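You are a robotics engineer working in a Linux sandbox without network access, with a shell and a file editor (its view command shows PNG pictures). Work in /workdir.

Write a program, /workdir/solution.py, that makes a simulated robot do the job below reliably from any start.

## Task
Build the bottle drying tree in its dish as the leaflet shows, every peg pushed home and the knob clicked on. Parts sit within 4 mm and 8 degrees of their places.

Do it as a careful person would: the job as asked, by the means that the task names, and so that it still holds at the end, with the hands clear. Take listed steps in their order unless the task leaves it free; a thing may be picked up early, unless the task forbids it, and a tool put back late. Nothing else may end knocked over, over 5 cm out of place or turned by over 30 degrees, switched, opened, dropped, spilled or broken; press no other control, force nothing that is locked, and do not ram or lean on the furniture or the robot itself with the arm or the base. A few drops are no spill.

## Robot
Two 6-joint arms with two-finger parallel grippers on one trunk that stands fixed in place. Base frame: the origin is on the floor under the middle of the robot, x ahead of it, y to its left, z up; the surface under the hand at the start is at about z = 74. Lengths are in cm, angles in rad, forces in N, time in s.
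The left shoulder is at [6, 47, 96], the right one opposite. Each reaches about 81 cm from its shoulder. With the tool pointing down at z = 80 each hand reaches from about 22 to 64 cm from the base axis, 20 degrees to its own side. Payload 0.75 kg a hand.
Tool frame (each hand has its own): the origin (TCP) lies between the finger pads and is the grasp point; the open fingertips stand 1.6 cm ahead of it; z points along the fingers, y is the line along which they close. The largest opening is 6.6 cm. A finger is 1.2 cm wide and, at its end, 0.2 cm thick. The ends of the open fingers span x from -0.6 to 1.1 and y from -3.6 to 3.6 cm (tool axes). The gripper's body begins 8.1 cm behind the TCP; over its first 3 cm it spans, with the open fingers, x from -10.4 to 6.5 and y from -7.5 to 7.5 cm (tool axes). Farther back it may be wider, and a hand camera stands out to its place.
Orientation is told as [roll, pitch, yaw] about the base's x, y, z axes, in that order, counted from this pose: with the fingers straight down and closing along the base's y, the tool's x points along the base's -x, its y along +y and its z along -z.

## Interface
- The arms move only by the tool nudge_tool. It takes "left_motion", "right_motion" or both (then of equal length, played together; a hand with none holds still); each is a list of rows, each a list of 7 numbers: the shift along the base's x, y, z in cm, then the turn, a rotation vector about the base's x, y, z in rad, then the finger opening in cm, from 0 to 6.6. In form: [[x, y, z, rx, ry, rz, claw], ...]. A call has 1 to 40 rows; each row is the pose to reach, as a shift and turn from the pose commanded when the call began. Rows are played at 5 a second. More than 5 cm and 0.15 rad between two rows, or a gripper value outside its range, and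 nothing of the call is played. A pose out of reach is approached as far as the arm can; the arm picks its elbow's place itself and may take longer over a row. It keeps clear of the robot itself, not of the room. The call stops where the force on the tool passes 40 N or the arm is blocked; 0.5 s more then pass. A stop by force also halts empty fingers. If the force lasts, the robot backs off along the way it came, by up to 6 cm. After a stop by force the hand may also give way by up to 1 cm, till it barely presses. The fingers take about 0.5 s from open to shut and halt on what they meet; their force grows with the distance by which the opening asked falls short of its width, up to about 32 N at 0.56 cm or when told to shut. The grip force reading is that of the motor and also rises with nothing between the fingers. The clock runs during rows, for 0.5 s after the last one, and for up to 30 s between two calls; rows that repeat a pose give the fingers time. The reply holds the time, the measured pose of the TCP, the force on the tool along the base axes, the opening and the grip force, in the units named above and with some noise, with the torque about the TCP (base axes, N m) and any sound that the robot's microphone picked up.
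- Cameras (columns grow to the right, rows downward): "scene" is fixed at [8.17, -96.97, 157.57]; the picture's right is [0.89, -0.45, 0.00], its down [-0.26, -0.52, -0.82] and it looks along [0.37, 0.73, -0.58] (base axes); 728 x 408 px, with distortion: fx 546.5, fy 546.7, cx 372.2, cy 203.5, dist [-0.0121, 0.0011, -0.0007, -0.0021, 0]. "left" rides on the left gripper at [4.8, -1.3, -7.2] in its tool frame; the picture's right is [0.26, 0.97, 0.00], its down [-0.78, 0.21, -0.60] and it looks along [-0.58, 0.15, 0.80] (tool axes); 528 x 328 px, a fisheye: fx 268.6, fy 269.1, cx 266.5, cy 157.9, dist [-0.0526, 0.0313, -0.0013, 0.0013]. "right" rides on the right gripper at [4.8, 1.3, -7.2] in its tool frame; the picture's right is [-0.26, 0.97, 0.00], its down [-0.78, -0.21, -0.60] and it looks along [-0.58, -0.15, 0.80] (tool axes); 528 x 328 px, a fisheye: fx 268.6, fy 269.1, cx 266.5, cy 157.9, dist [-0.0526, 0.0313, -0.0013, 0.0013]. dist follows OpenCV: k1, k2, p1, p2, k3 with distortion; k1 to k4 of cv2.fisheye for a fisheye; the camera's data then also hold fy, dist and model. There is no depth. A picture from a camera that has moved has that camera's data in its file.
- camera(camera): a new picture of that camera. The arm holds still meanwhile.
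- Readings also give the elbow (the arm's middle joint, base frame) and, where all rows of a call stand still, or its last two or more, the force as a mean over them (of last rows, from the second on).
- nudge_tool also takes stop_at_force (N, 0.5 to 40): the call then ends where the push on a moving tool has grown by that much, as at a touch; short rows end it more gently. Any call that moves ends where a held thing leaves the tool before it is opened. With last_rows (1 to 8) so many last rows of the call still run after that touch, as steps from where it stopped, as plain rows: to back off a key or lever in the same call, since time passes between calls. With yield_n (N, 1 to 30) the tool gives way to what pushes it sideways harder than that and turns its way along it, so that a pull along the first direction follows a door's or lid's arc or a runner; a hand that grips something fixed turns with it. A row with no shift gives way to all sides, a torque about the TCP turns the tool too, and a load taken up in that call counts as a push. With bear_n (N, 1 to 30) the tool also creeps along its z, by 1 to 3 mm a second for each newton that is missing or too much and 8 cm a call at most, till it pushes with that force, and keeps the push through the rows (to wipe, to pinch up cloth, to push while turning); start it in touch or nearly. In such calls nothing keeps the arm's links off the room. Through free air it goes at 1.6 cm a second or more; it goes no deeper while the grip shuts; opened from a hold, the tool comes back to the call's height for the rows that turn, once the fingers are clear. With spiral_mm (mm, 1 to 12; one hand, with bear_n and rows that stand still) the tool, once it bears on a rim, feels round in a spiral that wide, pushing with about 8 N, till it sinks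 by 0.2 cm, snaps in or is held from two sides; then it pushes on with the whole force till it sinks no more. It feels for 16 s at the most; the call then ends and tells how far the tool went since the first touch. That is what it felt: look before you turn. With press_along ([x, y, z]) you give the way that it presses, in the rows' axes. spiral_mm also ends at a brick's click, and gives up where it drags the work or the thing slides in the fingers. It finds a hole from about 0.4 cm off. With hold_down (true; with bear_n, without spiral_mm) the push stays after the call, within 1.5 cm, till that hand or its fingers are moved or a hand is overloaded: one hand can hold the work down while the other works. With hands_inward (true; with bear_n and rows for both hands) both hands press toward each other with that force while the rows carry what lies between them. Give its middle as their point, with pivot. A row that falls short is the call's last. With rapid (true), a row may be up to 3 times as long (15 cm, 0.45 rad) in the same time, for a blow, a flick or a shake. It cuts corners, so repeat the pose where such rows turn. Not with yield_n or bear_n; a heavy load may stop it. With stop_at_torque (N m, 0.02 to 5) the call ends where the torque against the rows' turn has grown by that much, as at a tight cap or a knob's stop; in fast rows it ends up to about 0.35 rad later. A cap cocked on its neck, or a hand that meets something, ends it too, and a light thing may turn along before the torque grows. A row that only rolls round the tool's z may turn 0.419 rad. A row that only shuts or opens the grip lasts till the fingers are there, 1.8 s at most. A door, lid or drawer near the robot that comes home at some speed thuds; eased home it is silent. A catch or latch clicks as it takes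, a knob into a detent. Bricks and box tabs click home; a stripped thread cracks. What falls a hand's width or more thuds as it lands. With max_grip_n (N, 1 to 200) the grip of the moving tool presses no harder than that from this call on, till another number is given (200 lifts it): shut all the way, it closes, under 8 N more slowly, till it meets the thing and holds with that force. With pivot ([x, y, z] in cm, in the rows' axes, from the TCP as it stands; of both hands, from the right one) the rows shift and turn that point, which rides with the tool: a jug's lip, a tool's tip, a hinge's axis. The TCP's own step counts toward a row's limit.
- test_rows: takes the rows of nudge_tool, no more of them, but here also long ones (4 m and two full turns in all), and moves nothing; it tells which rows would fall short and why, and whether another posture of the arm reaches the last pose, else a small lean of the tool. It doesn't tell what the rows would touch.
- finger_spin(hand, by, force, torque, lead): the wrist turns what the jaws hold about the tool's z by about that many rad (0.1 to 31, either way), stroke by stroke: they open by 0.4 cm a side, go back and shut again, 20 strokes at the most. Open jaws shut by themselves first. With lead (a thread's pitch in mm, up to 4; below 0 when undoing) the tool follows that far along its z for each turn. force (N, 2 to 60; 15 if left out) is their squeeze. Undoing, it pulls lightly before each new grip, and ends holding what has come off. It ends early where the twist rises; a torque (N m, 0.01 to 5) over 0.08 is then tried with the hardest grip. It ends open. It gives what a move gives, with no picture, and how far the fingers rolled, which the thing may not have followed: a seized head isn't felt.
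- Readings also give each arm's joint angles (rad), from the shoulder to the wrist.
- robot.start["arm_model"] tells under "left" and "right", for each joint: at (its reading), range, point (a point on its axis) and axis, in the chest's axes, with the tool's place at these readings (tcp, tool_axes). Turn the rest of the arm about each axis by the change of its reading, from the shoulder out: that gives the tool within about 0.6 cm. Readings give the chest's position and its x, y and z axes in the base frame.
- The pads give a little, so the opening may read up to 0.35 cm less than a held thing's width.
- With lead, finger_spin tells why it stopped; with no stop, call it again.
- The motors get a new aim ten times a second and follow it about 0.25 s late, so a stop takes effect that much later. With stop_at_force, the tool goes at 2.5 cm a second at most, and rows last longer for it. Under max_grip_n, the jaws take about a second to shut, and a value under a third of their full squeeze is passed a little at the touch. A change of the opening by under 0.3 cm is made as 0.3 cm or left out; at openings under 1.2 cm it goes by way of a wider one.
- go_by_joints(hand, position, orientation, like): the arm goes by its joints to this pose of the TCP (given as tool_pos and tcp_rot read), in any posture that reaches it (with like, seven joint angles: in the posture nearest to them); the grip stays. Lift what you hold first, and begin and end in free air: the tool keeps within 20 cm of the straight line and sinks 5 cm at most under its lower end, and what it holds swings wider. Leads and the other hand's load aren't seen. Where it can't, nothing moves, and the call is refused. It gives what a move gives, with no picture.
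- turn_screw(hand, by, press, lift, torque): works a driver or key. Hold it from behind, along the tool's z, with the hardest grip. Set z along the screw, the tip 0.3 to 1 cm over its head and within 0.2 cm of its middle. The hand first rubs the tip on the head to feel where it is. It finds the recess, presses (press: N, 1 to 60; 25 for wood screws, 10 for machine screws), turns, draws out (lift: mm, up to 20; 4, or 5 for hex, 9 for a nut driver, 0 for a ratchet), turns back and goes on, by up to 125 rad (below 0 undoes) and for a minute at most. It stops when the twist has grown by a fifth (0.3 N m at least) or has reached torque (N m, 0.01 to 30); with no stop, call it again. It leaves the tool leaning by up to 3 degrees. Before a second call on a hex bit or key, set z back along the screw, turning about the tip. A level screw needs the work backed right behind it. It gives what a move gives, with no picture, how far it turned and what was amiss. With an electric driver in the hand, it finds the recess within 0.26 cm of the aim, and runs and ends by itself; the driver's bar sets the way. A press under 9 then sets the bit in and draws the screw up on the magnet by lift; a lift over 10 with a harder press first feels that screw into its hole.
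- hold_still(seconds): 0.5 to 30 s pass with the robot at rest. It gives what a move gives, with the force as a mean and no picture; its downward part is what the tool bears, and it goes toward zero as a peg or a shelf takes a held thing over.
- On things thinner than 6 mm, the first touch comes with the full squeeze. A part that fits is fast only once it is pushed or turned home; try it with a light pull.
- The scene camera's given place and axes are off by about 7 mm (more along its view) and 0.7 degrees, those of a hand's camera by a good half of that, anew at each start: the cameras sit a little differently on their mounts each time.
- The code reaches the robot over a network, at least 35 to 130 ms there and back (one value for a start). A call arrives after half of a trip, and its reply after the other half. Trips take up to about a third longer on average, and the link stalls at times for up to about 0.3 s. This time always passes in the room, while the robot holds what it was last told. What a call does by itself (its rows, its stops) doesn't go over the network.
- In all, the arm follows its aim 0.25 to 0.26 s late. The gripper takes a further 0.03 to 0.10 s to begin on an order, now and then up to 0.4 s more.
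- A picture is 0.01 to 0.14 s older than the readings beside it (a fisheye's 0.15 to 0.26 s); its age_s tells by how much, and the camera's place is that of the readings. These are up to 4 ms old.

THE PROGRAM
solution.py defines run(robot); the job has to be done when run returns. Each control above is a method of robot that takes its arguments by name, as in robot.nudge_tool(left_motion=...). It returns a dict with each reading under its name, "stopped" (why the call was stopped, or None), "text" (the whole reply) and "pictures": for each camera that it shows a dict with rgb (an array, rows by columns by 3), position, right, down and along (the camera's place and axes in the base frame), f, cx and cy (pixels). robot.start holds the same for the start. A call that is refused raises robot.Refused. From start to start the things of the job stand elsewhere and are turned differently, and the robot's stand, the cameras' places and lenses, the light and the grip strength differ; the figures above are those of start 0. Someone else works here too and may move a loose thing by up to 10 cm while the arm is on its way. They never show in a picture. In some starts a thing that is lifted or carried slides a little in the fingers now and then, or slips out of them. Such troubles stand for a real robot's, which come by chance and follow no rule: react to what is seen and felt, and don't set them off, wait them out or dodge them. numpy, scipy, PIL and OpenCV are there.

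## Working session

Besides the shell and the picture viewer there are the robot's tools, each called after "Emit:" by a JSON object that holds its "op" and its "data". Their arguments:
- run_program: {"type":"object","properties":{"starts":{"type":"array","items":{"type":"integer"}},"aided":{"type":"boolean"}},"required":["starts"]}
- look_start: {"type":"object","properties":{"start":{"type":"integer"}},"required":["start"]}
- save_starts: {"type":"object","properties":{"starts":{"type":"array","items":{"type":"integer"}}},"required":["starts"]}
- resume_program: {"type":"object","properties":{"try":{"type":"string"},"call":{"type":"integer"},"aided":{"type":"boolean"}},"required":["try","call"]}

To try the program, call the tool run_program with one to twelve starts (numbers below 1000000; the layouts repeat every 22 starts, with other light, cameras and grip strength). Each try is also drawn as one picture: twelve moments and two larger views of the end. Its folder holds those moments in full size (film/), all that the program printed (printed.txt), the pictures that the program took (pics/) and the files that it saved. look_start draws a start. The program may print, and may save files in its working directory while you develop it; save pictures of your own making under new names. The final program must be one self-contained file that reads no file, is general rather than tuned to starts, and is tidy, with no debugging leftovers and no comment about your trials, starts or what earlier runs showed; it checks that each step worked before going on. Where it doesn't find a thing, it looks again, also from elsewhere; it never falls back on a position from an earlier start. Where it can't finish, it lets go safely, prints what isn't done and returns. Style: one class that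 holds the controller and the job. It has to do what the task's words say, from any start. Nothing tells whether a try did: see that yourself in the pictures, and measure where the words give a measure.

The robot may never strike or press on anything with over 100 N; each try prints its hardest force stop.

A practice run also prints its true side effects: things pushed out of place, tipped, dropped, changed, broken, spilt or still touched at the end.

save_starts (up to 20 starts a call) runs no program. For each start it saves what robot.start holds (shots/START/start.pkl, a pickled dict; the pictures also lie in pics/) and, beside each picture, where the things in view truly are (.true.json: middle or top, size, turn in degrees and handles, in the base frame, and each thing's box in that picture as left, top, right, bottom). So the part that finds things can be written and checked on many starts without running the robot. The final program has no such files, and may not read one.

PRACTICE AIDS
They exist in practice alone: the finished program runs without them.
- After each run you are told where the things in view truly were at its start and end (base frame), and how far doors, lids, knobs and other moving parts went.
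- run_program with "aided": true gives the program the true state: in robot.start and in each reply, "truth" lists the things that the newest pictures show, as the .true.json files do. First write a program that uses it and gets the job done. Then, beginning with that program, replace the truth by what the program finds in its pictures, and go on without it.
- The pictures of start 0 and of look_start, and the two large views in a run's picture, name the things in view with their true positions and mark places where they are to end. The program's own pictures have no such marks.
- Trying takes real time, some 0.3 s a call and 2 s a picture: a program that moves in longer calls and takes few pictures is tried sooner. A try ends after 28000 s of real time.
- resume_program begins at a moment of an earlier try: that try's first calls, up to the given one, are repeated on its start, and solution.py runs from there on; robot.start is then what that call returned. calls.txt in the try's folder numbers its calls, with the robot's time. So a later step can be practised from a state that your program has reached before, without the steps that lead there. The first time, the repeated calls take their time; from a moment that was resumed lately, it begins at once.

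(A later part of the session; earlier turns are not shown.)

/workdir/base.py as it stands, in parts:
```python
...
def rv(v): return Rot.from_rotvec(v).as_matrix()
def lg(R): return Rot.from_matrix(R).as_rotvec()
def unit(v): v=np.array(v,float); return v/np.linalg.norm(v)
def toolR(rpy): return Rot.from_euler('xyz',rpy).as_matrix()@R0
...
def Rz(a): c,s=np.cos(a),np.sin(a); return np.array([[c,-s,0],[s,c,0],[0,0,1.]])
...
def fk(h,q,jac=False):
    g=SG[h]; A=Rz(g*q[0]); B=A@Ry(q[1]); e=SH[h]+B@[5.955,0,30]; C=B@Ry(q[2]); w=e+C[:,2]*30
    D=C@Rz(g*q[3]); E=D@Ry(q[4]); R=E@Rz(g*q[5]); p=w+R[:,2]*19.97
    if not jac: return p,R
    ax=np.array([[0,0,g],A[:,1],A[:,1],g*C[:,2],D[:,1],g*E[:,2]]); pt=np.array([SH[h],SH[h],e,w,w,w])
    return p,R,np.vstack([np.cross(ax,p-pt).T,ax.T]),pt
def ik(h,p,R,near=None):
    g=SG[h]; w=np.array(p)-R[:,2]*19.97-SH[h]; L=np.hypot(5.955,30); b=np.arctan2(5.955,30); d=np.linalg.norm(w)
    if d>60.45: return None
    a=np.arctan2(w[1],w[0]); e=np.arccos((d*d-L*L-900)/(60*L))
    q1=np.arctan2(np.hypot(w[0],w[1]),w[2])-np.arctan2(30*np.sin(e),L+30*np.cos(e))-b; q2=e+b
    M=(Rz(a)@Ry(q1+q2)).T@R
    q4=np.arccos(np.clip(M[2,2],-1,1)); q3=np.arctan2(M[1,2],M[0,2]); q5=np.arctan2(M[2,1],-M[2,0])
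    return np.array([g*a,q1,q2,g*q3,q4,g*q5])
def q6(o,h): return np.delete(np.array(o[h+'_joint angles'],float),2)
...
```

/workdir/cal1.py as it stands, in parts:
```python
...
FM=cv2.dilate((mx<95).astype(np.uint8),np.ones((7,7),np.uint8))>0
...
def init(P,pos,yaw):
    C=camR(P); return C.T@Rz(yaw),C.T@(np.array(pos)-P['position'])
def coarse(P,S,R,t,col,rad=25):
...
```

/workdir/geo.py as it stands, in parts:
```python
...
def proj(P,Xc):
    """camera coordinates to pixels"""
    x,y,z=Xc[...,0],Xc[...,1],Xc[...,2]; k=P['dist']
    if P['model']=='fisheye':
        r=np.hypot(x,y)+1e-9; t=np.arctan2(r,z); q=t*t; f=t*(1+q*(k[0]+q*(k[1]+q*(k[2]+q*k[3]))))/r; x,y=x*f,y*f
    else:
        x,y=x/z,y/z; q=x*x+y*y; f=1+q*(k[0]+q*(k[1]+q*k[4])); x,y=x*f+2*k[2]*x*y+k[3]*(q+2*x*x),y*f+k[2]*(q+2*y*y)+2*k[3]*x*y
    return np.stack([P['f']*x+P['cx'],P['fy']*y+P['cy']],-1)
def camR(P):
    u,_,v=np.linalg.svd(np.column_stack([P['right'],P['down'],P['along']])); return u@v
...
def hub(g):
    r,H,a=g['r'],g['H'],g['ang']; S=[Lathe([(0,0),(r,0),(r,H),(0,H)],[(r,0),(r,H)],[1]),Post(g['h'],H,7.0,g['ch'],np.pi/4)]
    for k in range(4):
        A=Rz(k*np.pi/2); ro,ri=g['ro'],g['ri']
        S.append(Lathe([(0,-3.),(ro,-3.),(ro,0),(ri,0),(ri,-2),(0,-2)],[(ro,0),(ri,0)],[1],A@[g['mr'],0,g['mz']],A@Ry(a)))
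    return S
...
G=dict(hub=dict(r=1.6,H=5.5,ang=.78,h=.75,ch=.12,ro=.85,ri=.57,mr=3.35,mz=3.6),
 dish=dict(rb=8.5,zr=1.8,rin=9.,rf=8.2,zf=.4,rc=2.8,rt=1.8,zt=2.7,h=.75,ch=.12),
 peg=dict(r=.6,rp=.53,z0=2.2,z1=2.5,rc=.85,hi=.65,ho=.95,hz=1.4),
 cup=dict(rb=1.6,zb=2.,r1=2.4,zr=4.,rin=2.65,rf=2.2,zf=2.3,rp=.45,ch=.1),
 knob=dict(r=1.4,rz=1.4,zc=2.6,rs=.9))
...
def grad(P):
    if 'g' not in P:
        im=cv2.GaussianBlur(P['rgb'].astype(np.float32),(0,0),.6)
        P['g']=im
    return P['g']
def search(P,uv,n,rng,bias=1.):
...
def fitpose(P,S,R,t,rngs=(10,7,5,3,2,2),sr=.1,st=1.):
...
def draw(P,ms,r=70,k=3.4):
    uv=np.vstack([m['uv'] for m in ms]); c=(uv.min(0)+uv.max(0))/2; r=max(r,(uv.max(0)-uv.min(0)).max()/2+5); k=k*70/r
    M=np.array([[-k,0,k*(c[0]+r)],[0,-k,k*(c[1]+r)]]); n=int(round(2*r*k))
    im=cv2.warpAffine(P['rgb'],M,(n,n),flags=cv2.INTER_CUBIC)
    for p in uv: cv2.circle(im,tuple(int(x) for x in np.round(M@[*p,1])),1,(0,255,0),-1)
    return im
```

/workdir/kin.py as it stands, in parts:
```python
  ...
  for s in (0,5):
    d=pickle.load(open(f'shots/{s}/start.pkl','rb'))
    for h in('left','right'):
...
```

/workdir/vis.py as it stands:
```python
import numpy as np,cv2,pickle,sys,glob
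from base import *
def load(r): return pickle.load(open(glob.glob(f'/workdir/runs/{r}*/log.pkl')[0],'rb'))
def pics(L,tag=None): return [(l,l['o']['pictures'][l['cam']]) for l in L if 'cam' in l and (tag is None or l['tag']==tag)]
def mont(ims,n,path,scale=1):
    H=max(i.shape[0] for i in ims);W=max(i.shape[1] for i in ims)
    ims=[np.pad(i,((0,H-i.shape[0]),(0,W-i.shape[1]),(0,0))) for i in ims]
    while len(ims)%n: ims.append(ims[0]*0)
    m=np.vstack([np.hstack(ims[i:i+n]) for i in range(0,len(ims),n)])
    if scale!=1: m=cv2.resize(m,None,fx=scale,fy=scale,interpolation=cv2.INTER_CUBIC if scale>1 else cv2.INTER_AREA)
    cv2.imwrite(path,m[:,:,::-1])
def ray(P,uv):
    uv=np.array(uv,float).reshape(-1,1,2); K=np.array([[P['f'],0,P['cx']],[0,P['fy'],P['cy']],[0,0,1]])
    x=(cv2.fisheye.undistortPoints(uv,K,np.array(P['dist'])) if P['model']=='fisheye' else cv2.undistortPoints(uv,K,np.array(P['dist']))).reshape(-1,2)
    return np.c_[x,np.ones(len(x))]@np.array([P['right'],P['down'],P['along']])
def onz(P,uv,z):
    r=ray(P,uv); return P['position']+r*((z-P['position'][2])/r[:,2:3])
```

Emit:
{"op": "run_program", "data": {"starts": [4]}}

```text
start 4: the program ran to its end; ended at 172 s after 164 calls; force stops 0; side effects: none; picture: runs/005_start4/film.png
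truly, at the start (base frame, cm): bottle tree dish middle [37.0, 9.0, 77.1], turned -90.0 degrees; bottle tree hub middle [41.5, 26.5, 78.5], turned -90.0 degrees; bottle peg middle [26.0, 37.5, 79.1], turned -90.0 degrees; bottle peg middle [34.5, 37.5, 79.1], turned -90.0 degrees; bottle peg middle [43.0, 37.5, 79.1], turned -90.0 degrees; bottle peg middle [26.0, 43.5, 79.1], turned -90.0 degrees; bottle tree hub middle [41.5, -8.5, 78.5], turned -90.0 degrees; bottle peg middle [34.5, 43.5, 79.1], turned -90.0 degrees; bottle peg middle [43.0, 43.5, 79.1], turned -90.0 degrees; bottle peg middle [26.0, -19.5, 79.1], turned -90.0 degrees; bottle peg middle [34.5, -19.5, 79.1], turned -90.0 degrees; bottle tree hub middle [23.3, 24.7, 78.5], turned 3.0 degrees; bottle peg middle [43.0, -19.5, 79.1], turned -90.0 degrees; bottle peg middle [26.0, -25.5, 79.1], turned -90.0 degrees; bottle peg middle [34.5, -25.5, 79.1], turned -90.0 degrees; bottle peg middle [43.0, -25.5, 79.1], turned -90.0 degrees
truly, at the end (base frame, cm): bottle tree dish middle [37.0, 9.0, 77.1], turned -90.0 degrees; bottle tree hub middle [41.5, 26.5, 78.5], turned -90.0 degrees; bottle peg middle [26.0, 37.5, 79.1], turned -90.0 degrees; bottle peg middle [34.5, 37.5, 79.1], turned -90.0 degrees; bottle peg middle [43.0, 37.5, 79.1], turned -90.0 degrees; bottle peg middle [26.0, 43.5, 79.1], turned -90.0 degrees; bottle tree hub middle [41.5, -8.5, 78.5], turned -90.0 degrees; bottle peg middle [34.5, 43.5, 79.1], turned -90.0 degrees; bottle peg middle [26.0, -19.5, 79.1], turned -90.0 degrees; bottle peg middle [34.5, -19.5, 79.1], turned -90.0 degrees; bottle tree hub middle [23.3, 24.7, 78.5], turned 3.0 degrees; bottle peg middle [43.0, -19.5, 79.1], turned -90.0 degrees; bottle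 peg middle [26.0, -25.5, 79.1], turned -90.0 degrees; bottle peg middle [34.5, -25.5, 79.1], turned -90.0 degrees; bottle peg middle [43.0, -25.5, 79.1], turned -90.0 degrees; teal stopper cup middle [32.4, -5.2, 77.4], turned 75.0 degrees
```

```bash
cd /workdir; cat > cal3.py <<'EOF'
from cal1 import *
np.set_printoptions(precision=2,suppress=True,linewidth=160)
G['hub'].update(r=1.7,H=5.35,ang=.72,h=.8,ch=.15,ro=.92,ri=.61,mr=3.2,mz=3.42); S=hub(G['hub'])
L=load('005'); h='right'; prev=None
for l in L:
    if l['tag'] in('joints','arr','still','stair') and l.get('h')=='right':
        q=ik(h,np.array(l['o'][h+'_tool_pos']),toolR(l['o'][h+'_tcp_rot'])); qc=ik(h,*l['cmd'])
        if l['tag']=='arr': q0=qc
        if l['tag']=='joints': print(l['o']['text'].split('\n')[-4:]); continue
        print('\n',l['tag'][:3],int(round((qc-q0)[0]*1000)),np.round((q-q0)*1000).astype(int),l['o'][h+'_wrist_force'],end=' ')
    if l['tag']=='stair' and 'cam' in l:
        P=l['o']['pictures'][h]; P['fm']=FM; R,t=init(P,[41.5,-8.5,75],0); R,t=coarse(P,S,R,t,red); R,t,m=fitpose(P,S,R,t,st=2,rngs=(8,5,3,2,2,2)); C=camR(P)
        print(np.degrees(lg(C@R)),C@(t+R@[0,0,4])+P['position']-[41.5,-8.5,79],end='')
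EOF
python3 cal3.py 2>&1 | grep -v WARN
```

```text
['right_joint angles: [0.864, 0.412, 0.0, 1.545, -0.005, 1.124, 0.066]', 'right_elbow: [17.39, -33.69, 121.11]', 'chest position: [0.02, 0.0, 96.02]', 'chest axes: [[1.0, 0.0, 0.0], [0.0, 1.0, 0.0], [0.0, 0.0, 1.0]]']

 arr 0 [ 4  9 -5  1  9  2] [-0.4, 1.0, 1.1] [-2.55 -1.45  3.66] [0.27 0.01 0.34]
 sti 0 [ 4 11 -6  1 10  2] [-0.1, 1.2, 1.2] 
 sti 0 [ 3 11 -4  1  8  2] [-0.9, -0.4, 0.9] 
 sti 0 [ 2 12 -2  1  6  0] [-1.3, 0.1, -0.5] 
 sta 5 [ 3 15 -2  4  7  2] [-2.1, -1.4, 1.4] 
 sta 10 [ 2 18 -2  6 10  0] [-0.5, -2.1, 0.0] [-2.61 -1.54  3.59] [0.2  0.03 0.45]
 sta 15 [ 9 24 -2 13 17  8] [-2.1, -4.4, 0.2] 
 sta 20 [14 27 -5 16 20 16] [-2.1, -3.1, 0.3] [-2.61 -1.46  3.71] [0.26 0.13 0.51]
 sta 25 [ 16  35 -12  27  23  19] [-2.6, -4.4, 0.7] 
 sta 30 [ 26  37 -12  27  26  29] [-2.4, -3.2, 0.3] [-2.5  -1.43  3.87] [0.28 0.21 0.51]
 sta 35 [ 32  45 -23  30  40  34] [-2.0, -2.9, 0.8] 
 sta 40 [ 32  45 -24  40  40  33] [-3.0, -2.6, 0.1] [-2.58 -1.45  3.79] [0.3  0.21 0.43]
 sta 45 [ 37  51 -29  47  45  38] [-3.1, -2.9, -0.6] 
 sta 50 [ 46  54 -29  47  46  47] [-2.8, -3.3, 0.6] [-2.54 -1.6   3.88] [0.33 0.28 0.54]
 sta 45 [ 46  55 -31  47  48  47] [-2.1, -3.4, 0.3] 
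 sta 40 [ 45  54 -31  45  48  38] [-2.0, -1.3, -0.7] [-2.43 -1.53  3.95] [0.4  0.27 0.57]
 sta 35 [ 43  54 -30  36  41  41] [0.6, -0.1, -0.3] 
 sta 30 [ 38  54 -30  29  34  38] [1.1, 2.3, -0.3] [-2.53 -1.7   3.83] [0.38 0.21 0.55]
 sta 25 [ 33  55 -27  22  28  35] [2.8, 3.7, -2.1] 
 sta 20 [ 25  54 -24  22  26  26] [2.6, 3.7, -1.8] [-2.37 -1.76  3.89] [0.36 0.2  0.5 ]
 sta 15 [ 19  48 -18  17  22  18] [2.5, 4.0, -1.8] 
 sta 10 [ 15  44 -13  11  17  15] [2.1, 3.8, -1.6] [-2.55 -1.5   3.68] [0.26 0.15 0.46]
 sta 5 [11 37 -7  5 11 10] [2.7, 4.5, -1.0] 
 sta 0 [ 5 34 -3  1  6  5] [3.1, 4.1, -1.4] [-2.54 -1.49  3.66] [0.27 0.08 0.46]
 sta -5 [ 3 25 10 -9 -6  2] [2.9, 4.3, -0.3] 
 sta -10 [ -4  25   8 -12  -5  -5] [2.8, 4.6, -2.3] [-2.57 -1.22  3.69] [0.2  0.06 0.38]
 sta -15 [-12  19  12 -14  -7 -11] [2.4, 3.5, -0.9] 
 sta -20 [-15  16  16 -18 -11 -16] [1.9, 4.0, -1.6] [-2.62 -1.07  3.58] [0.18 0.01 0.37]
 sta -25 [-19   9  24 -26 -21 -16] [3.8, 4.7, -2.1] 
 sta -30 [-24   5  28 -29 -23 -26] [3.3, 3.8, -1.1] [-2.36 -1.2   3.68] [0.16 0.05 0.33]
 sta -35 [-30  -1  34 -31 -29 -31] [3.2, 3.9, -1.5] 
 sta -40 [-34  -7  42 -39 -42 -32] [2.6, 4.0, -1.2] [-2.53 -1.17  3.64] [ 0.09 -0.04  0.36]
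 sta -45 [-40 -12  43 -43 -40 -37] [3.0, 3.5, -1.9] 
 sta -50 [-47 -18  47 -46 -44 -51] [3.4, 3.8, -1.4] [-2.62 -1.28  3.55] [ 0.11 -0.14  0.36]
 sta -45 [-47 -19  47 -48 -46 -50] [3.2, 3.0, -0.4] 
 sta -40 [-47 -19  47 -39 -41 -47] [2.2, 0.8, -0.4] [-2.54 -1.11  3.48] [ 0.03 -0.12  0.32]
 sta -35 [-43 -19  47 -37 -38 -44] [1.0, 0.1, -1.4] 
 sta -30 [-38 -18  47 -30 -37 -43] [-0.2, -0.2, -0.7] [-2.5  -1.14  3.66] [ 0.06 -0.06  0.33]
 sta -25 [-30 -18  46 -30 -28 -24] [-2.6, -3.0, -1.0] 
 sta -20 [-28 -15  40 -22 -25 -22] [-2.8, -4.2, 0.3] [-2.52 -1.18  3.67] [0.08 0.   0.34]
 sta -15 [-21 -11  38 -18 -20 -16] [-2.7, -3.0, -0.4] 
 sta -10 [-17  -5  33 -14 -17 -11] [-2.6, -3.5, 0.7] [-2.69 -0.98  3.66] [0.11 0.05 0.36]
 sta -5 [ -9   2  23 -11  -9  -3] [-2.4, -3.0, 1.1] 
 sta 0 [-5  6 20 -5 -6  0] [-2.8, -4.4, 0.7] [-2.53 -1.26  3.66] [0.15 0.09 0.44]
```

```bash
cd /workdir; cat > cal4.py <<'EOF'
from cal1 import *
from scipy.optimize import least_squares
np.set_printoptions(precision=2,suppress=True,linewidth=160)
G['hub'].update(r=1.7,H=5.35,ang=.72,h=.8,ch=.15,ro=.92,ri=.61,mr=3.2,mz=3.42); S=hub(G['hub'])
L=load('005'); D={'left':[],'right':[]}
T={'cal':{'right':([41.5,-8.5,75],0),'left':([41.5,26.5,75],0)},'cal2':{'left':([23.3,24.7,75],np.radians(3))},'cal3':{'left':([41.5,-8.5,75],0)}}
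T['hub']=T['cal']; ims=[]
for l,P in pics(L)+pics(load('004'),'hub'):
    if l['tag'] not in T: continue
    h=l['cam']; pos,yaw=T[l['tag']][h]; P['fm']=cv2.dilate((P['rgb'].max(2)<0).astype(np.uint8),np.ones((5,5)))>0
    R,t=init(P,pos,yaw)
    if h=='right': C=camR(P); R=C.T@rv(np.radians([-2.7,-1.2,3.4]))@C@R
    R,t=coarse(P,S,R,t,red,32); R,t,m=fitpose(P,S,R,t,st=2,rngs=(8,6,5,3,3,2,2,2)); C=camR(P)
    q=q6(l['last'],h); print(h,l['tag'],q,np.degrees(lg(C@R@Rz(-yaw))),C@(t+R@[0,0,4])+P['position']-pos-[0,0,4],round(np.median(abs(m['off'])),2))
    if np.median(abs(m['off']))<.45: D[h].append((q,C,P['position'],R,t,pos,yaw,l['last']))
pickle.dump(D,open('cal4.pkl','wb'))
EOF
python3 cal4.py 2>&1 | grep -v WARN
```

```text
right cal [ 0.89  0.21  2.01 -0.04  0.63  0.11] [-3.03 -1.32  3.61] [0.04 0.18 0.19] 0.33
right cal [0.86 0.8  0.99 0.01 1.68 0.05] [-2.81 -0.9   3.05] [ 0.64 -0.05  0.59] 0.29
right cal [0.92 0.63 1.34 0.01 1.21 0.92] [-3.13 -0.98  3.42] [ 0.76 -0.17  0.69] 0.29
right cal [ 0.58  0.35  1.82  0.34  0.87 -1.23] [-1.89 -0.73  3.85] [-0.87 -0.07 -0.07] 0.36
right cal [ 0.66  0.26  1.61  0.    1.31 -0.94] [-2.3  -0.97  3.01] [-0.29 -0.71  0.03] 0.37
right cal [1.04 0.46 1.33 0.   1.38 1.04] [-3.35 -1.57  2.99] [ 1.12 -0.43  1.01] 0.3
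right cal [ 0.94  0.74  1.12 -0.    1.31  1.53] [-3.15 -0.62  3.01] [ 0.94 -0.52  0.74] 0.41
right cal [ 1.13  0.78  1.06 -0.29  1.38  1.79] [-3.68 -1.35  2.29] [ 1.05 -0.23  1.43] 0.32
right cal [0.74 1.07 0.51 0.35 1.94 0.81] [-2.57 -0.53  3.01] [ 0.97 -0.42  0.2 ] 0.27
left cal [ 0.63  0.23  1.97 -0.    0.96  0.63] [ 0.43  0.75 -0.62] [-0.15  0.25 -0.75] 0.27
left cal [ 0.43 -0.09  2.43  0.21  0.56 -0.54] [ 0.33  1.24 -0.52] [ 0.04 -0.17 -1.09] 0.42
left cal [ 0.56  0.39  1.7  -0.07  1.35 -0.21] [ 0.02  1.45 -0.36] [-0.32  0.28 -0.6 ] 0.32
left cal [ 0.6   0.8   1.17 -0.12  1.88 -0.19] [ 0.47  2.06 -0.23] [-0.33  0.4  -0.3 ] 0.25
left cal [0.62 0.25 1.96 0.01 0.96 0.63] [ 0.38  0.82 -0.64] [-0.12  0.24 -0.77] 0.31
left cal [ 0.12  0.16  2.1   0.37  0.91 -1.71] [-1.18  0.96 -0.69] [-0.25 -0.42 -0.51] 0.32
left cal [ 0.23 -0.01  1.95  0.    1.24 -1.37] [-0.21  1.12 -0.43] [-0.62 -0.1  -0.73] 0.35
left cal [0.76 0.   1.97 0.   1.19 0.76] [ 0.82  0.79 -0.57] [-0.36  0.28 -0.78] 0.32
left cal [0.67 0.32 1.84 0.   1.01 1.26] [ 0.8   1.13 -0.46] [-0.11  0.28 -0.67] 0.33
left cal [ 0.94  0.31  1.89 -0.35  0.99  1.74] [ 1.46 -1.95 -2.38] [ 0.27  0.64 -0.59] 0.33
left cal [0.47 0.58 1.42 0.22 1.61 0.43] [-0.34  1.66 -0.82] [-0.39  0.09 -0.49] 0.26
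left cal2 [0.69 0.27 1.99 0.38 1.4  0.53] [-0.51  1.96 -0.32] [-0.41  0.16 -0.58] 0.41
left cal2 [0.92 0.24 2.   0.06 1.43 0.11] [ 0.42  1.55 -0.2 ] [-0.28  0.48 -0.48] 0.26
left cal2 [ 1.    0.03  2.24 -0.18  1.15 -0.48] [0.68 1.25 0.22] [-0.05  0.63 -0.61] 0.31
left cal2 [ 0.79 -0.23  2.48 -0.01  0.92 -0.81] [ 0.39  1.19 -0.02] [-0.19  0.33 -0.75] 0.3
left cal2 [ 0.68 -0.14  2.38  0.    0.92 -1.52] [ 0.15  1.56 -0.17] [-0.27  0.29 -0.66] 0.3
left cal3 [ 1.1   0.46  1.64 -0.12  0.68  0.29] [ 0.71  0.3  -0.37] [ 0.33  0.29 -1.14] 0.24
left cal3 [ 1.01  0.59  1.41  0.04  0.87 -0.11] [ 0.73  0.92 -0.65] [ 0.07  0.19 -1.04] 0.37
left cal3 [ 1.    0.44  1.78  0.11  0.46 -0.19] [ 0.31  0.4  -0.65] [ 0.24 -0.04 -1.18] 0.28
right hub [0.9  0.61 1.33 0.   1.18 0.9 ] [-3.25 -1.09  3.38] [ 0.72 -0.34  0.68] 0.32
right hub [0.87 0.61 1.4  0.02 1.14 0.47] [-3.09 -1.13  3.47] [ 0.57 -0.11  0.58] 0.26
right hub [0.84 0.6  1.44 0.02 1.12 0.04] [-2.7  -1.33  3.6 ] [0.35 0.   0.51] 0.26
right hub [ 0.81  0.6   1.44  0.03  1.13 -0.4 ] [-2.51 -1.23  3.55] [ 0.13 -0.04  0.46] 0.34
right hub [ 0.78  0.6   1.41  0.03  1.17 -0.83] [-2.55 -1.04  3.35] [-0.02 -0.12  0.4 ] 0.32
right hub [ 0.88  0.75  1.12 -0.24  1.45 -1.05] [-2.61 -0.99  2.71] [ 0.11 -0.04  0.53] 0.34
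right hub [0.85 0.33 1.9  0.01 0.62 0.05] [-2.95 -1.32  3.62] [-0.02  0.15  0.25] 0.34
right hub [ 0.98  0.37  1.83 -0.24  0.7   0.74] [-2.95 -1.94  3.44] [0.43 0.1  0.64] 0.34
right hub [0.79 0.81 1.01 0.22 1.53 0.75] [-2.96 -0.54  3.33] [ 0.81 -0.4   0.4 ] 0.35
right hub [ 0.91  0.72  1.2  -0.01  1.24  1.41] [-3.13 -0.62  3.19] [ 0.85 -0.49  0.7 ] 0.42
```

```bash
cd /workdir; cat > cal5.py <<'EOF'
from base import *
from scipy.optimize import least_squares
np.set_printoptions(precision=2,suppress=True,linewidth=160)
D=pickle.load(open('cal4.pkl','rb'))
def grav(h,q):
    p,R,J,pt=fk(h,q,True); ax=J[3:].T; ms=[(.8,(pt[0]+pt[2])/2,1),(.8,(pt[2]+pt[3])/2,2),(.9,pt[3]+R[:,2]*10,5)]
    return np.array([sum(m*np.cross(c-pt[j],[0,0,-.0981])@ax[j] for m,c,k in ms if k>=j) for j in range(6)])
for h in D:
  for mode in ('jo','jo+g','E','E+jo','E+jo+g'):
    def res(x):
        out=[]
        for q,C,cp,R,t,pos,yaw,o in D[h]:
            p0,Ra=fk(h,q); dq=x[6:12]*('jo' in mode)+x[18:24]*grav(h,q)*('g' in mode)
            p,Rt=fk(h,q+dq)
            if 'E' in mode: Rt=rv(x[12:15])@Rt; p=p+x[15:18]
            Cc=Rt@rv(x[:3])@Ra.T@C; c=p+Rt@(Ra.T@(cp-p0)+x[3:6])
            e=Cc@(t+R@[0,0,4])+c-pos-[0,0,4]
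            out.append(np.r_[np.degrees(lg(Cc@R@Rz(-yaw)))/.3,e/.1])
        return np.r_[np.ravel(out),x[:3]/.005,x[3:6]/.3,x[6:12]/.05,x[12:15]/.1,x[15:18]/1,x[18:]/.02]
    r=least_squares(res,np.zeros(24),loss='soft_l1'); x=r.x; e=r.fun[:-24].reshape(-1,6)
    print(h,mode,round(r.cost),np.median(abs(e),0)*1.48*np.r_[[.3]*3,[.1]*3],'mount',np.degrees(x[:3]),x[3:6],'jo',np.degrees(x[6:12]),'E',np.degrees(x[12:15]),x[15:18],'g',np.degrees(x[18:]))
EOF
python3 cal5.py
```

```text
left jo 48 [0.23 0.26 0.24 0.06 0.13 0.06] mount [-0.09  0.24 -0.01] [-0.01 -0.08 -0.69] jo [ 0.38 -0.55  0.76 -0.34 -1.53  1.03] E [0. 0. 0.] [0. 0. 0.] g [0. 0. 0. 0. 0. 0.]
left jo+g 44 [0.2  0.27 0.19 0.05 0.12 0.07] mount [-0.09  0.28 -0.  ] [-0.02 -0.09 -0.54] jo [ 0.37 -1.15  1.02 -0.33 -1.29  1.03] E [-0. -0. -0.] [ 0.  0. -0.] g [-0.    0.06 -0.09  1.14  0.35  0.  ]
left E 83 [0.39 0.34 0.18 0.11 0.11 0.11] mount [-0.    0.29 -1.15] [-0.11 -0.12 -0.67] jo [-0. -0.  0. -0.  0.  0.] E [-0.58 -1.3  -0.62] [-0.1  -0.18 -0.  ] g [0. 0. 0. 0. 0. 0.]
left E+jo 38 [0.19 0.3  0.23 0.04 0.04 0.06] mount [-0.05  0.29 -0.01] [-0.04 -0.03 -0.62] jo [ 0.1  -0.05  0.22 -0.34 -1.49  1.03] E [ 0.03 -0.1  -0.27] [-0.37  0.01  0.17] g [0. 0. 0. 0. 0. 0.]
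left E+jo+g 34 [0.19 0.22 0.23 0.05 0.03 0.07] mount [-0.11  0.32 -0.  ] [-0.05 -0.04 -0.27] jo [ 0.14  0.45 -0.02 -0.38 -1.6   0.91] E [-0.07 -0.1  -0.08] [-0.38  0.04  0.67] g [ 0.   -0.05  0.06  1.12  0.81  0.  ]
right jo 24 [0.17 0.17 0.1  0.05 0.09 0.06] mount [-0.59  0.12  0.03] [ 0.32 -0.2   0.62] jo [-0.47 -0.88  1.33  2.53 -1.95  1.78] E [0. 0. 0.] [0. 0. 0.] g [0. 0. 0. 0. 0. 0.]
right jo+g 20 [0.23 0.2  0.09 0.04 0.05 0.05] mount [-0.63  0.16  0.03] [ 0.32 -0.2   0.72] jo [-0.48 -1.71  1.72  2.49 -1.82  1.79] E [ 0. -0. -0.] [-0. -0.  0.] g [-0.    0.09 -0.12  0.71 -0.06  0.  ]
right E 52 [0.18 0.25 0.45 0.06 0.05 0.12] mount [-0.16  0.33  0.1 ] [ 0.33 -0.11  0.26] jo [0. 0. 0. 0. 0. 0.] E [ 2.93  0.82 -3.22] [-0.2   0.3  -0.21] g [0. 0. 0. 0. 0. 0.]
right E+jo 14 [0.16 0.16 0.09 0.02 0.03 0.06] mount [-0.59  0.17  0.03] [ 0.29 -0.17  0.54] jo [-0.84  0.02  0.08  2.47 -1.68  1.44] E [-0.02  0.05 -0.01] [-0.56 -0.16  0.12] g [0. 0. 0. 0. 0. 0.]
right E+jo+g 13 [0.11 0.14 0.11 0.03 0.03 0.07] mount [-0.57  0.16  0.03] [ 0.28 -0.17  0.63] jo [-0.84  0.5   0.17  2.48 -1.75  1.46] E [0.02 0.02 0.01] [-0.6  -0.21  0.34] g [-0.   -0.03 -0.06  0.16  0.16  0.  ]
```

```bash
cd /workdir
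python3 -c "
from vis import *
L=load('005')
ps=pics(L,'fing')
print([l['last'][l['cam']+'_width'] for l,p in ps])
f=lambda i:(255*(ps[i][1]['rgb'][::-1,::-1]/255.)**.6).astype(np.uint8)
mont([f(i) for i in (5,1,3,4,11,9)],3,'v/a.png',1.2)
"
```

```text
[5.02, 3.5, 2.01, 1.19, 0.0, 6.6, 5.02, 3.5, 2.01, 1.19, 0.0, 6.6]
```

View /workdir/v/a.png

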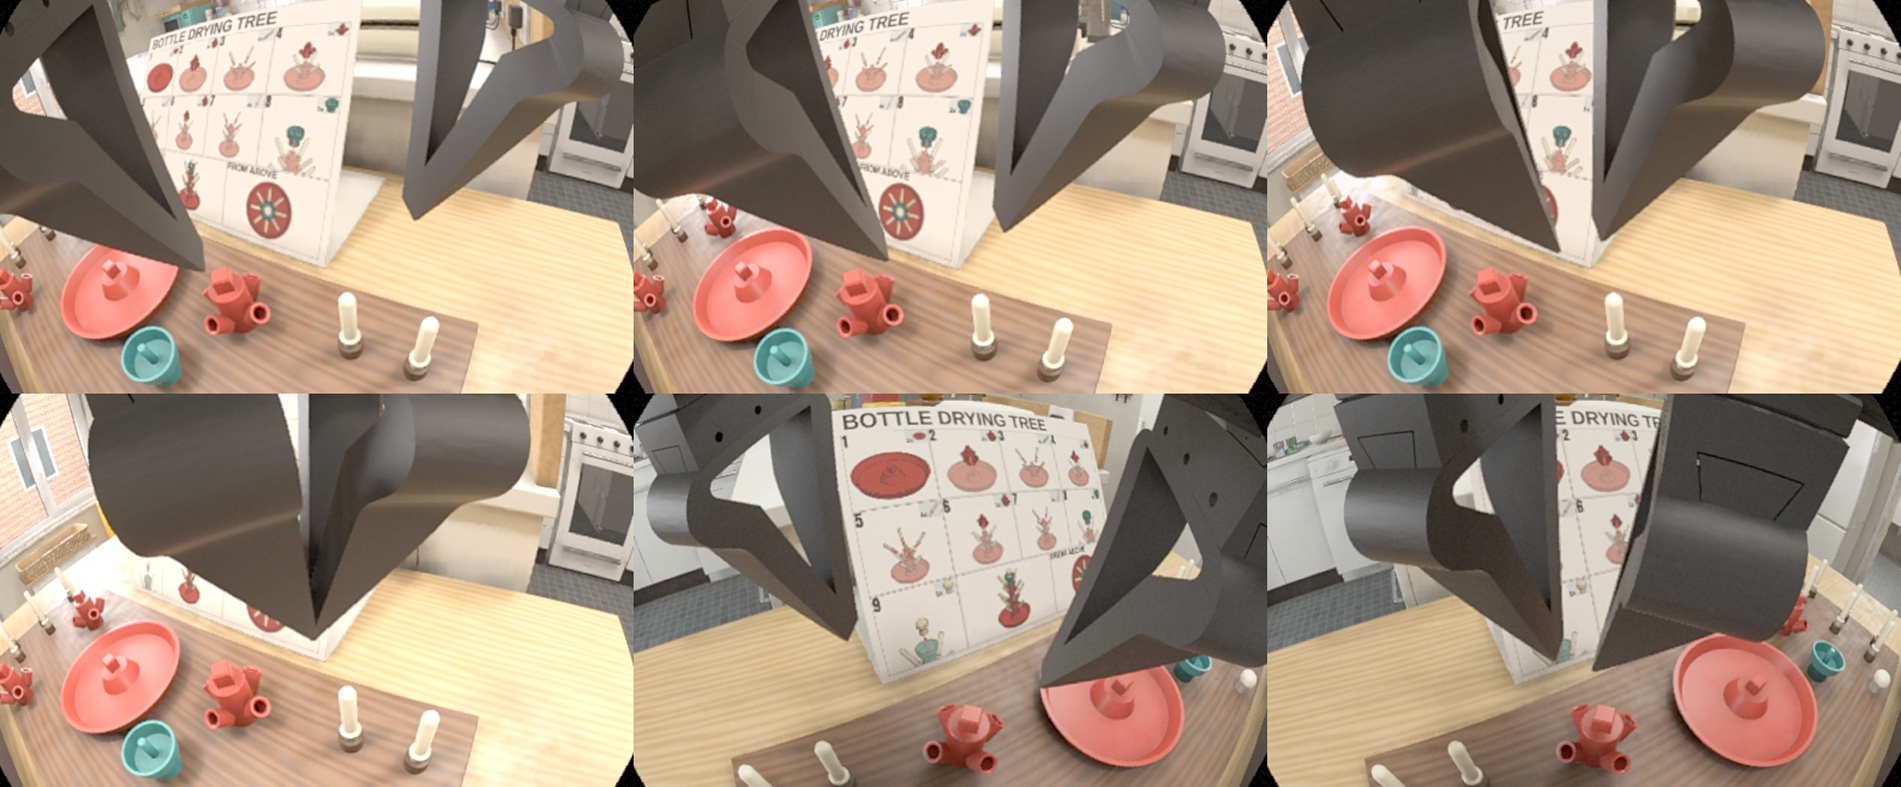

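```bash
cd /workdir; cat > cal6.py <<'EOF'
from vis import *
from geo import *
np.set_printoptions(precision=3,suppress=True,linewidth=160)
def mount(P,o,h):
    R=toolR(o[h+'_tcp_rot']); return R.T@camR(P),R.T@(P['position']-np.array(o[h+'_tool_pos']))
groups=[]; Ms={'left':[],'right':[]}
for s in range(20):
    d=pickle.load(open(f'shots/{s}/start.pkl','rb'))
    for h in Ms: Ms[h].append(mount(d['pictures'][h],d,h)); groups.append([h,[(d['pictures'][h],d[h+'_width'])],np.zeros(6)])
M={h:(Rot.from_matrix([m[0] for m in Ms[h]]).mean().as_matrix(),np.mean([m[1] for m in Ms[h]],0)) for h in Ms}
print(M, np.std([m[1] for m in Ms['left']],0))
for l,P in pics(load('005'),'fing'):
    h=l['cam']; w=l['last'][h+'_width']
    if w>1: groups[8+(h=='right')][1].append((P,w))
# a0 far x, a1 near x, b far slope, c near slope x, d near slope y, th, gap0, gap slope, a2
f=np.array([.6,.6,.1,.15,.45,.2,0.,0.,1.6])
def lines(f,w):
    X=[];T=[]
    for g in(-1,1):
        y=w/2+f[6]
        for a,b,n in [([-f[0],g*y,f[8]],[-f[0]-f[2]*5,g*(y+5*f[7]),f[8]-5],20),([-f[0],g*y,f[8]],[f[1],g*y,f[8]],10),([f[1],g*(y+f[5]),f[8]],[f[1]+3*f[3],g*(y+f[5]+3*f[4]),f[8]-3],20)]:
            a,b=np.array(a),np.array(b); u=np.linspace(.1,.9,n)[:,None]; X.append(a+u*(b-a)); T.append(np.tile(unit(b-a),(n,1)))
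    return np.vstack(X),np.vstack(T)
def px(P,h,m,X): return proj(P,(X-M[h][1]-m[3:])@(rv(m[:3])@M[h][0]))
def normals(P,h,m,X,T):
    uv=px(P,h,m,X); d=px(P,h,m,X+.02*T)-uv; n=np.c_[-d[:,1],d[:,0]]; return uv,n/np.linalg.norm(n,axis=1)[:,None]
def coarse(P,h,w):
    X,T=lines(f,w); lum=np.log(grad(P).sum(2)+30); best=(-1e9,None); uv,n=normals(P,h,np.zeros(6),X,T)
    sg=np.repeat([1,-1,-1,-1,1,1],[20,10,20,20,10,20])[:,None]
    g=np.arange(-.9,.91,.075); D=np.stack(np.meshgrid(g,g,g[::2]),-1).reshape(-1,3)@M[h][0].T
    U=proj(P,(X[None]-M[h][1]-D[:,None])@M[h][0]).astype(np.float32); n=(n*sg*2.5).astype(np.float32)
    sc=np.clip(cv2.remap(lum,U+n,None,1)-cv2.remap(lum,U-n,None,1),-.4,.4).sum(1)
    return np.r_[0,0,0,D[np.argmax(abs(sc))]],sc[np.argmax(abs(sc))]
for rep in range(2):
  for g in groups: g[2],sc=coarse(g[1][0][0],g[0],g[1][0][1])
  for rng in (8,6,5,4,3,3,2,2,2):
    n=len(f); H=np.zeros((n+6*len(groups),)*2); b=np.zeros(len(H)); rs=[]
    for i,(h,V,m) in enumerate(groups):
        ix=np.r_[0:n,n+6*i:n+6*i+6]
        for P,w in V:
            X,T=lines(f,w); uv,nn=normals(P,h,m,X,T); r,g=search(P,uv,nn,rng); wt=np.clip((g-3)/15,0,1)/(1+(r/(rng/3))**2)
            if w<4: wt*=np.repeat([0,0,1,0,0,1],[20,10,20,20,10,20])+np.repeat([1,1,0,0,0,0] if h=='right' else [0,0,0,1,1,0],[20,10,20,20,10,20])
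            J=np.stack([((px(P,h,m,lines(f+e*1e-4,w)[0])-uv)*nn).sum(1)*1e4 for e in np.eye(n)]+[((px(P,h,m+e*1e-4,X)-uv)*nn).sum(1)*1e4 for e in np.eye(6)],1)
            H[np.ix_(ix,ix)]+=J.T@(J*wt[:,None]); b[ix]+=J.T@(wt*r); rs.append(np.median(abs(r)))
        W=np.r_[[1/.005**2]*3,[1/.25**2]*3]; k=ix[n:]; H[k,k]+=W; b[k]-=W*m
    H[range(n),range(n)]+=30; d=np.linalg.solve(H,b); f+=d[:n]
    for i,g in enumerate(groups): g[2]=g[2]+d[n+6*i:n+6*i+6]
  print(f,np.round(rs,1))
A=np.array([g[2] for g in groups]); print(A.mean(0),A.std(0),A[8],A[9])
ims=[]
for i,k in [(1,0),(8,3),(9,2),(4,0)]:
    h,V,m=groups[i]; P,w=V[k]; ims.append(draw(P,[dict(uv=px(P,h,m,lines(f,w)[0]))]))
mont(ims,4,'v/a.png')
EOF
python3 cal6.py
```

```text
{'left': (array([[ 0.256, -0.776, -0.577],
       [ 0.967,  0.205,  0.153],
       [ 0.   , -0.596,  0.803]]), array([ 4.828, -1.278, -7.109])), 'right': (array([[-0.256, -0.776, -0.577],
       [ 0.967, -0.206, -0.153],
       [-0.   , -0.597,  0.802]]), array([ 4.828,  1.283, -7.183]))} [0.016 0.018 0.031]
[ 0.118  0.86   0.356  0.199  0.436  0.202 -0.005  0.097  1.643] [0.1 0.1 0.1 0.1 0.1 0.1 0.1 0.1 0.1 0.1 0.1 0.1 0.2 0.2 0.1 0.1 0.1 0.1 0.2 0.1 0.1 0.1 0.1 0.1 0.1 0.1 0.1 0.1 0.3 0.1 0.1 0.1 0.1 0.1 0.2 0.1 0.1 0.1 0.1
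 0.1 0.1 0.1 0.3 0.1 0.4 0.1 0.1 0.1 0.1 0.1]
[ 0.113  0.869  0.356  0.198  0.438  0.191 -0.004  0.097  1.622] [0.1 0.1 0.1 0.1 0.3 0.1 0.3 0.2 0.1 0.1 0.1 0.1 0.2 0.1 0.1 0.1 0.1 0.1 0.2 0.1 0.1 0.1 0.1 0.1 0.1 0.1 0.1 0.1 0.3 0.1 0.1 0.1 0.1 0.1 0.2 0.1 0.1 0.1 0.1
 0.1 0.1 0.1 0.3 0.1 0.4 0.3 0.1 0.1 0.1 0.1]
[-0.002 -0.     0.002 -0.     0.033  0.   ] [0.004 0.002 0.006 0.319 0.326 0.438] [-0.001  0.001  0.001  0.128 -0.053 -0.765] [-0.007  0.002  0.007  0.449 -0.113  0.515]
```

View /workdir/v/a.png

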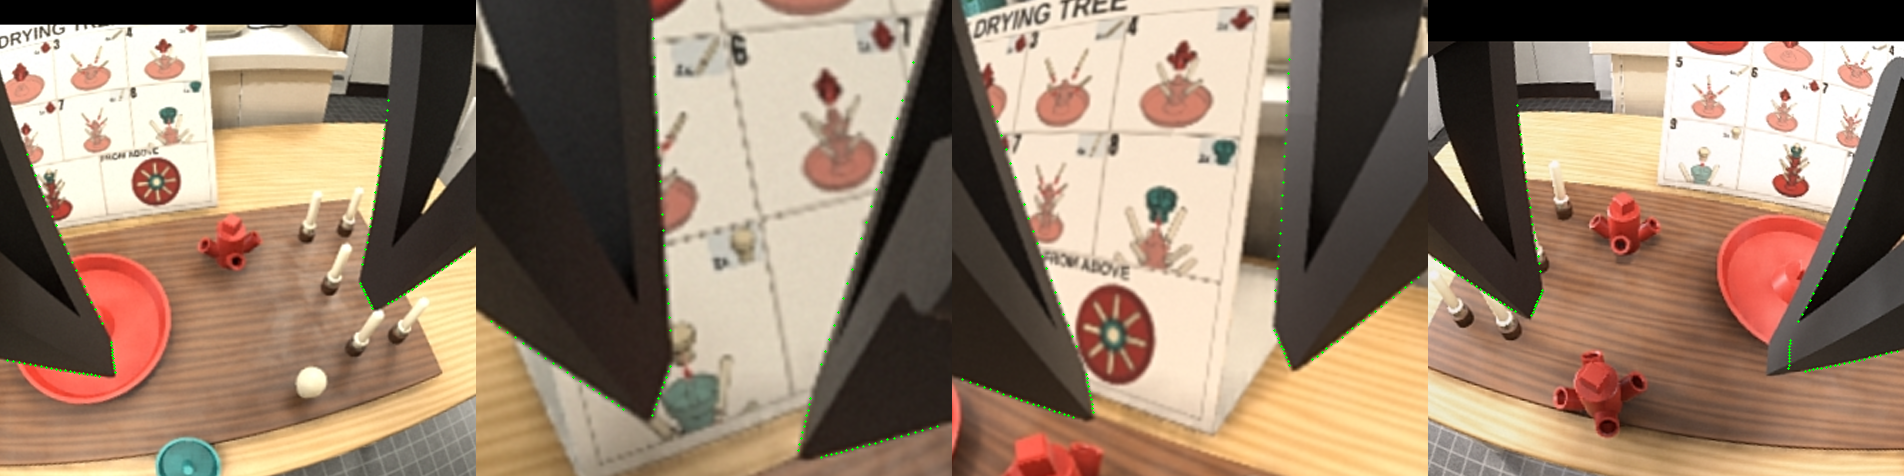

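```bash
cd /workdir; ls -la --time-style=full-iso runs/005_start4/solution.py runs/005_start4/log.pkl runs/005_start4/film.png| cut -c30-; cat > cal7.py <<'EOF'
from vis import *
from geo import *
np.set_printoptions(precision=2,suppress=True,linewidth=160)
L=load('005'); h='right'
st=[l for l in L if l['tag']=='stair' and 'h' in l]
for l in st[16:30]:
    print(np.array(l['o'][h+'_tool_pos'])-l['cmd'][0],np.round(lg(toolR(l['o'][h+'_tcp_rot'])@l['cmd'][1].T)*1000),np.round((ik(h,*l['cmd'])-q6(l['o'],h))*1000))
for h in('left','right'):
    rows=[];qp=None
    for l in L:
        if l.get('h')!=h: continue
        qc=ik(h,*l['cmd']); q=q6(l['o'],h)
        if qp is not None and l['tag'][:3] in('cal','dis','fin',''): rows.append((q,qc-qp,qc-q))
        qp=qc
    def grav(q):
        p,R,J,pt=fk(h,q,True); ax=J[3:].T; ms=[(.8,(pt[0]+pt[2])/2,1),(.8,(pt[2]+pt[3])/2,2),(.9,pt[3]+R[:,2]*10,5)]
        return np.array([sum(m*np.cross(c-pt[j],[0,0,-.0981])@ax[j] for m,c,k in ms if k>=j) for j in range(6)])
    for j in range(6):
        A=np.array([[np.sign(d[j]),grav(q)[j],1] for q,d,e in rows if abs(d[j])>.06]); b=np.array([e[j] for q,d,e in rows if abs(d[j])>.06])*1000
        x=np.linalg.solve(A.T@A+np.eye(3)*.01,A.T@b); print(h,j,len(b),x,(A@x-b).std().round(1),A[:,1].mean().round(1))
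ims=[]
for s in (15,14):
    P=pickle.load(open(f'shots/{s}/start.pkl','rb'))['pictures']['scene']; ims.append(P['rgb'])
mont(ims,1,'v/a.png',1.5)
EOF
python3 cal7.py
```

```text
4071 1970-01-01 00:00:00.000000000 +0000 runs/005_start4/film.png
9165 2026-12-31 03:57:55.275895571 +0000 runs/005_start4/log.pkl
5956 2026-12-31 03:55:16.347887973 +0000 runs/005_start4/solution.py
[-0.42 -0.19 -1.48] [-27.  25.  -0.] [ -5. -33.   3.  -1.  -7.  -5.]
[-0.48 -0.17 -1.54] [-29.  26.  -0.] [ -6. -35.   5.  -0.  -9.  -5.]
[-0.48 -0.17 -1.46] [-28.  24.   1.] [ -6. -33.   3.  -0.  -7.  -5.]
[-0.45 -0.15 -1.5 ] [-27.  25.  -1.] [ -4. -34.   4.  -0.  -8.  -4.]
[-0.55 -0.15 -1.52] [-27.  20.   3.] [ -7. -31.  -3.   4.   1.  -6.]
[-0.46 -0.14 -1.56] [-29.  24.   2.] [ -5. -34.   2.  -0.  -4.  -4.]
[-0.42 -0.21 -1.52] [-29.  27.  -1.] [ -3. -35.   7.  -3. -11.  -4.]
[-0.48 -0.14 -1.58] [-29.  28.  -0.] [ -5. -37.   5.  -1.  -9.  -5.]
[-0.47 -0.11 -1.56] [-27.  25.  -2.] [ -7. -35.   1.   3.  -4. -10.]
[-0.5  -0.13 -1.56] [-29.  27.   1.] [ -6. -35.   3.  -0.  -9.  -3.]
[-0.51 -0.15 -1.58] [-27.  29.  -1.] [ -6. -35.   1.  -4.  -7.  -3.]
[-0.48 -0.08 -1.58] [-23.  24.  -3.] [ -6. -34.  -1.  -0.  -1.  -8.]
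[-0.44 -0.06 -1.48] [-23.  26.  -4.] [ -6. -34.   4.  -3.  -6.  -7.]
[-0.41 -0.1  -1.43] [-23.  27.   2.] [ -4. -34.   5.  -5.  -9.   2.]
left 0 23 [5.67 0.   0.06] 3.1 0.0
left 1 25 [ 9.59 -1.84 -3.03] 6.1 5.9
left 2 25 [ 8.22 -1.5  -4.05] 5.7 3.2
left 3 19 [  0.51 -22.05  -0.28] 4.0 -0.0
left 4 21 [  3.7  -10.26  -0.26] 4.2 -0.0
left 5 26 [6.11 0.   0.45] 6.1 0.0
right 0 11 [6.68 0.   0.03] 3.2 0.0
right 1 11 [12.53 -3.14  4.  ] 4.2 6.8
right 2 12 [ 10.05   8.83 -40.6 ] 7.5 3.6
right 3 8 [  3.82 -10.54   0.16] 1.6 -0.0
right 4 10 [ 5.83 -0.17  0.55] 4.5 -0.1
right 5 12 [7.57 0.   1.55] 4.8 0.0
```

```bash
cd /workdir; python3 -c "
from vis import *
from geo import *
np.set_printoptions(precision=1,suppress=True,linewidth=160)
def P(s): return pickle.load(open(f'shots/{s}/start.pkl','rb'))['pictures']['scene']
def tri(obs):
    A=0;b=0
    for s,uv,c in obs:
        p=P(s); r=unit(ray(p,[uv])[0]); M=np.eye(3)-np.outer(r,r); A=A+M; b=b+M@(p['position']-[c[0],c[1],0])
    return np.linalg.solve(A,b)
c0=(52.15,-4.5); c14=(41.6,-4.05); c12=(42,1); c6=(42.65,-12.4)
print('board',onz(P(0),[[249.5,176.5],[346,153],[504,331],[370,387]],75)-[*c0,0])
print('bottom',onz(P(0),[[378.6,177],[458,264],[524,244]],74.3)-[*c0,0])
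print('TL',tri([(0,(430,80.6),c0),(12,(186,128),c12)]),'TR',tri([(0,(528.6,153.7),c0),(12,(318,46),c12)]))
print('plat',onz(P(14),[[615,142],[320,400]],83.3))
"
```

```text
board [[-16.5  39.6  75. ]
 [ 13.3  39.5  75. ]
 [ 12.2 -38.4  75. ]
 [-17.2 -38.2  75. ]]
bottom [[ 16.4  24.1  74.3]
 [ 15.7 -17.1  74.3]
 [ 34.  -18.2  74.3]]
TL [ 28.9  21.  100.8] TR [ 28.  -19.7 100.7]
plat [[ 18.5 -53.1  83.3]
 [ 16.2  27.9  83.3]]
```

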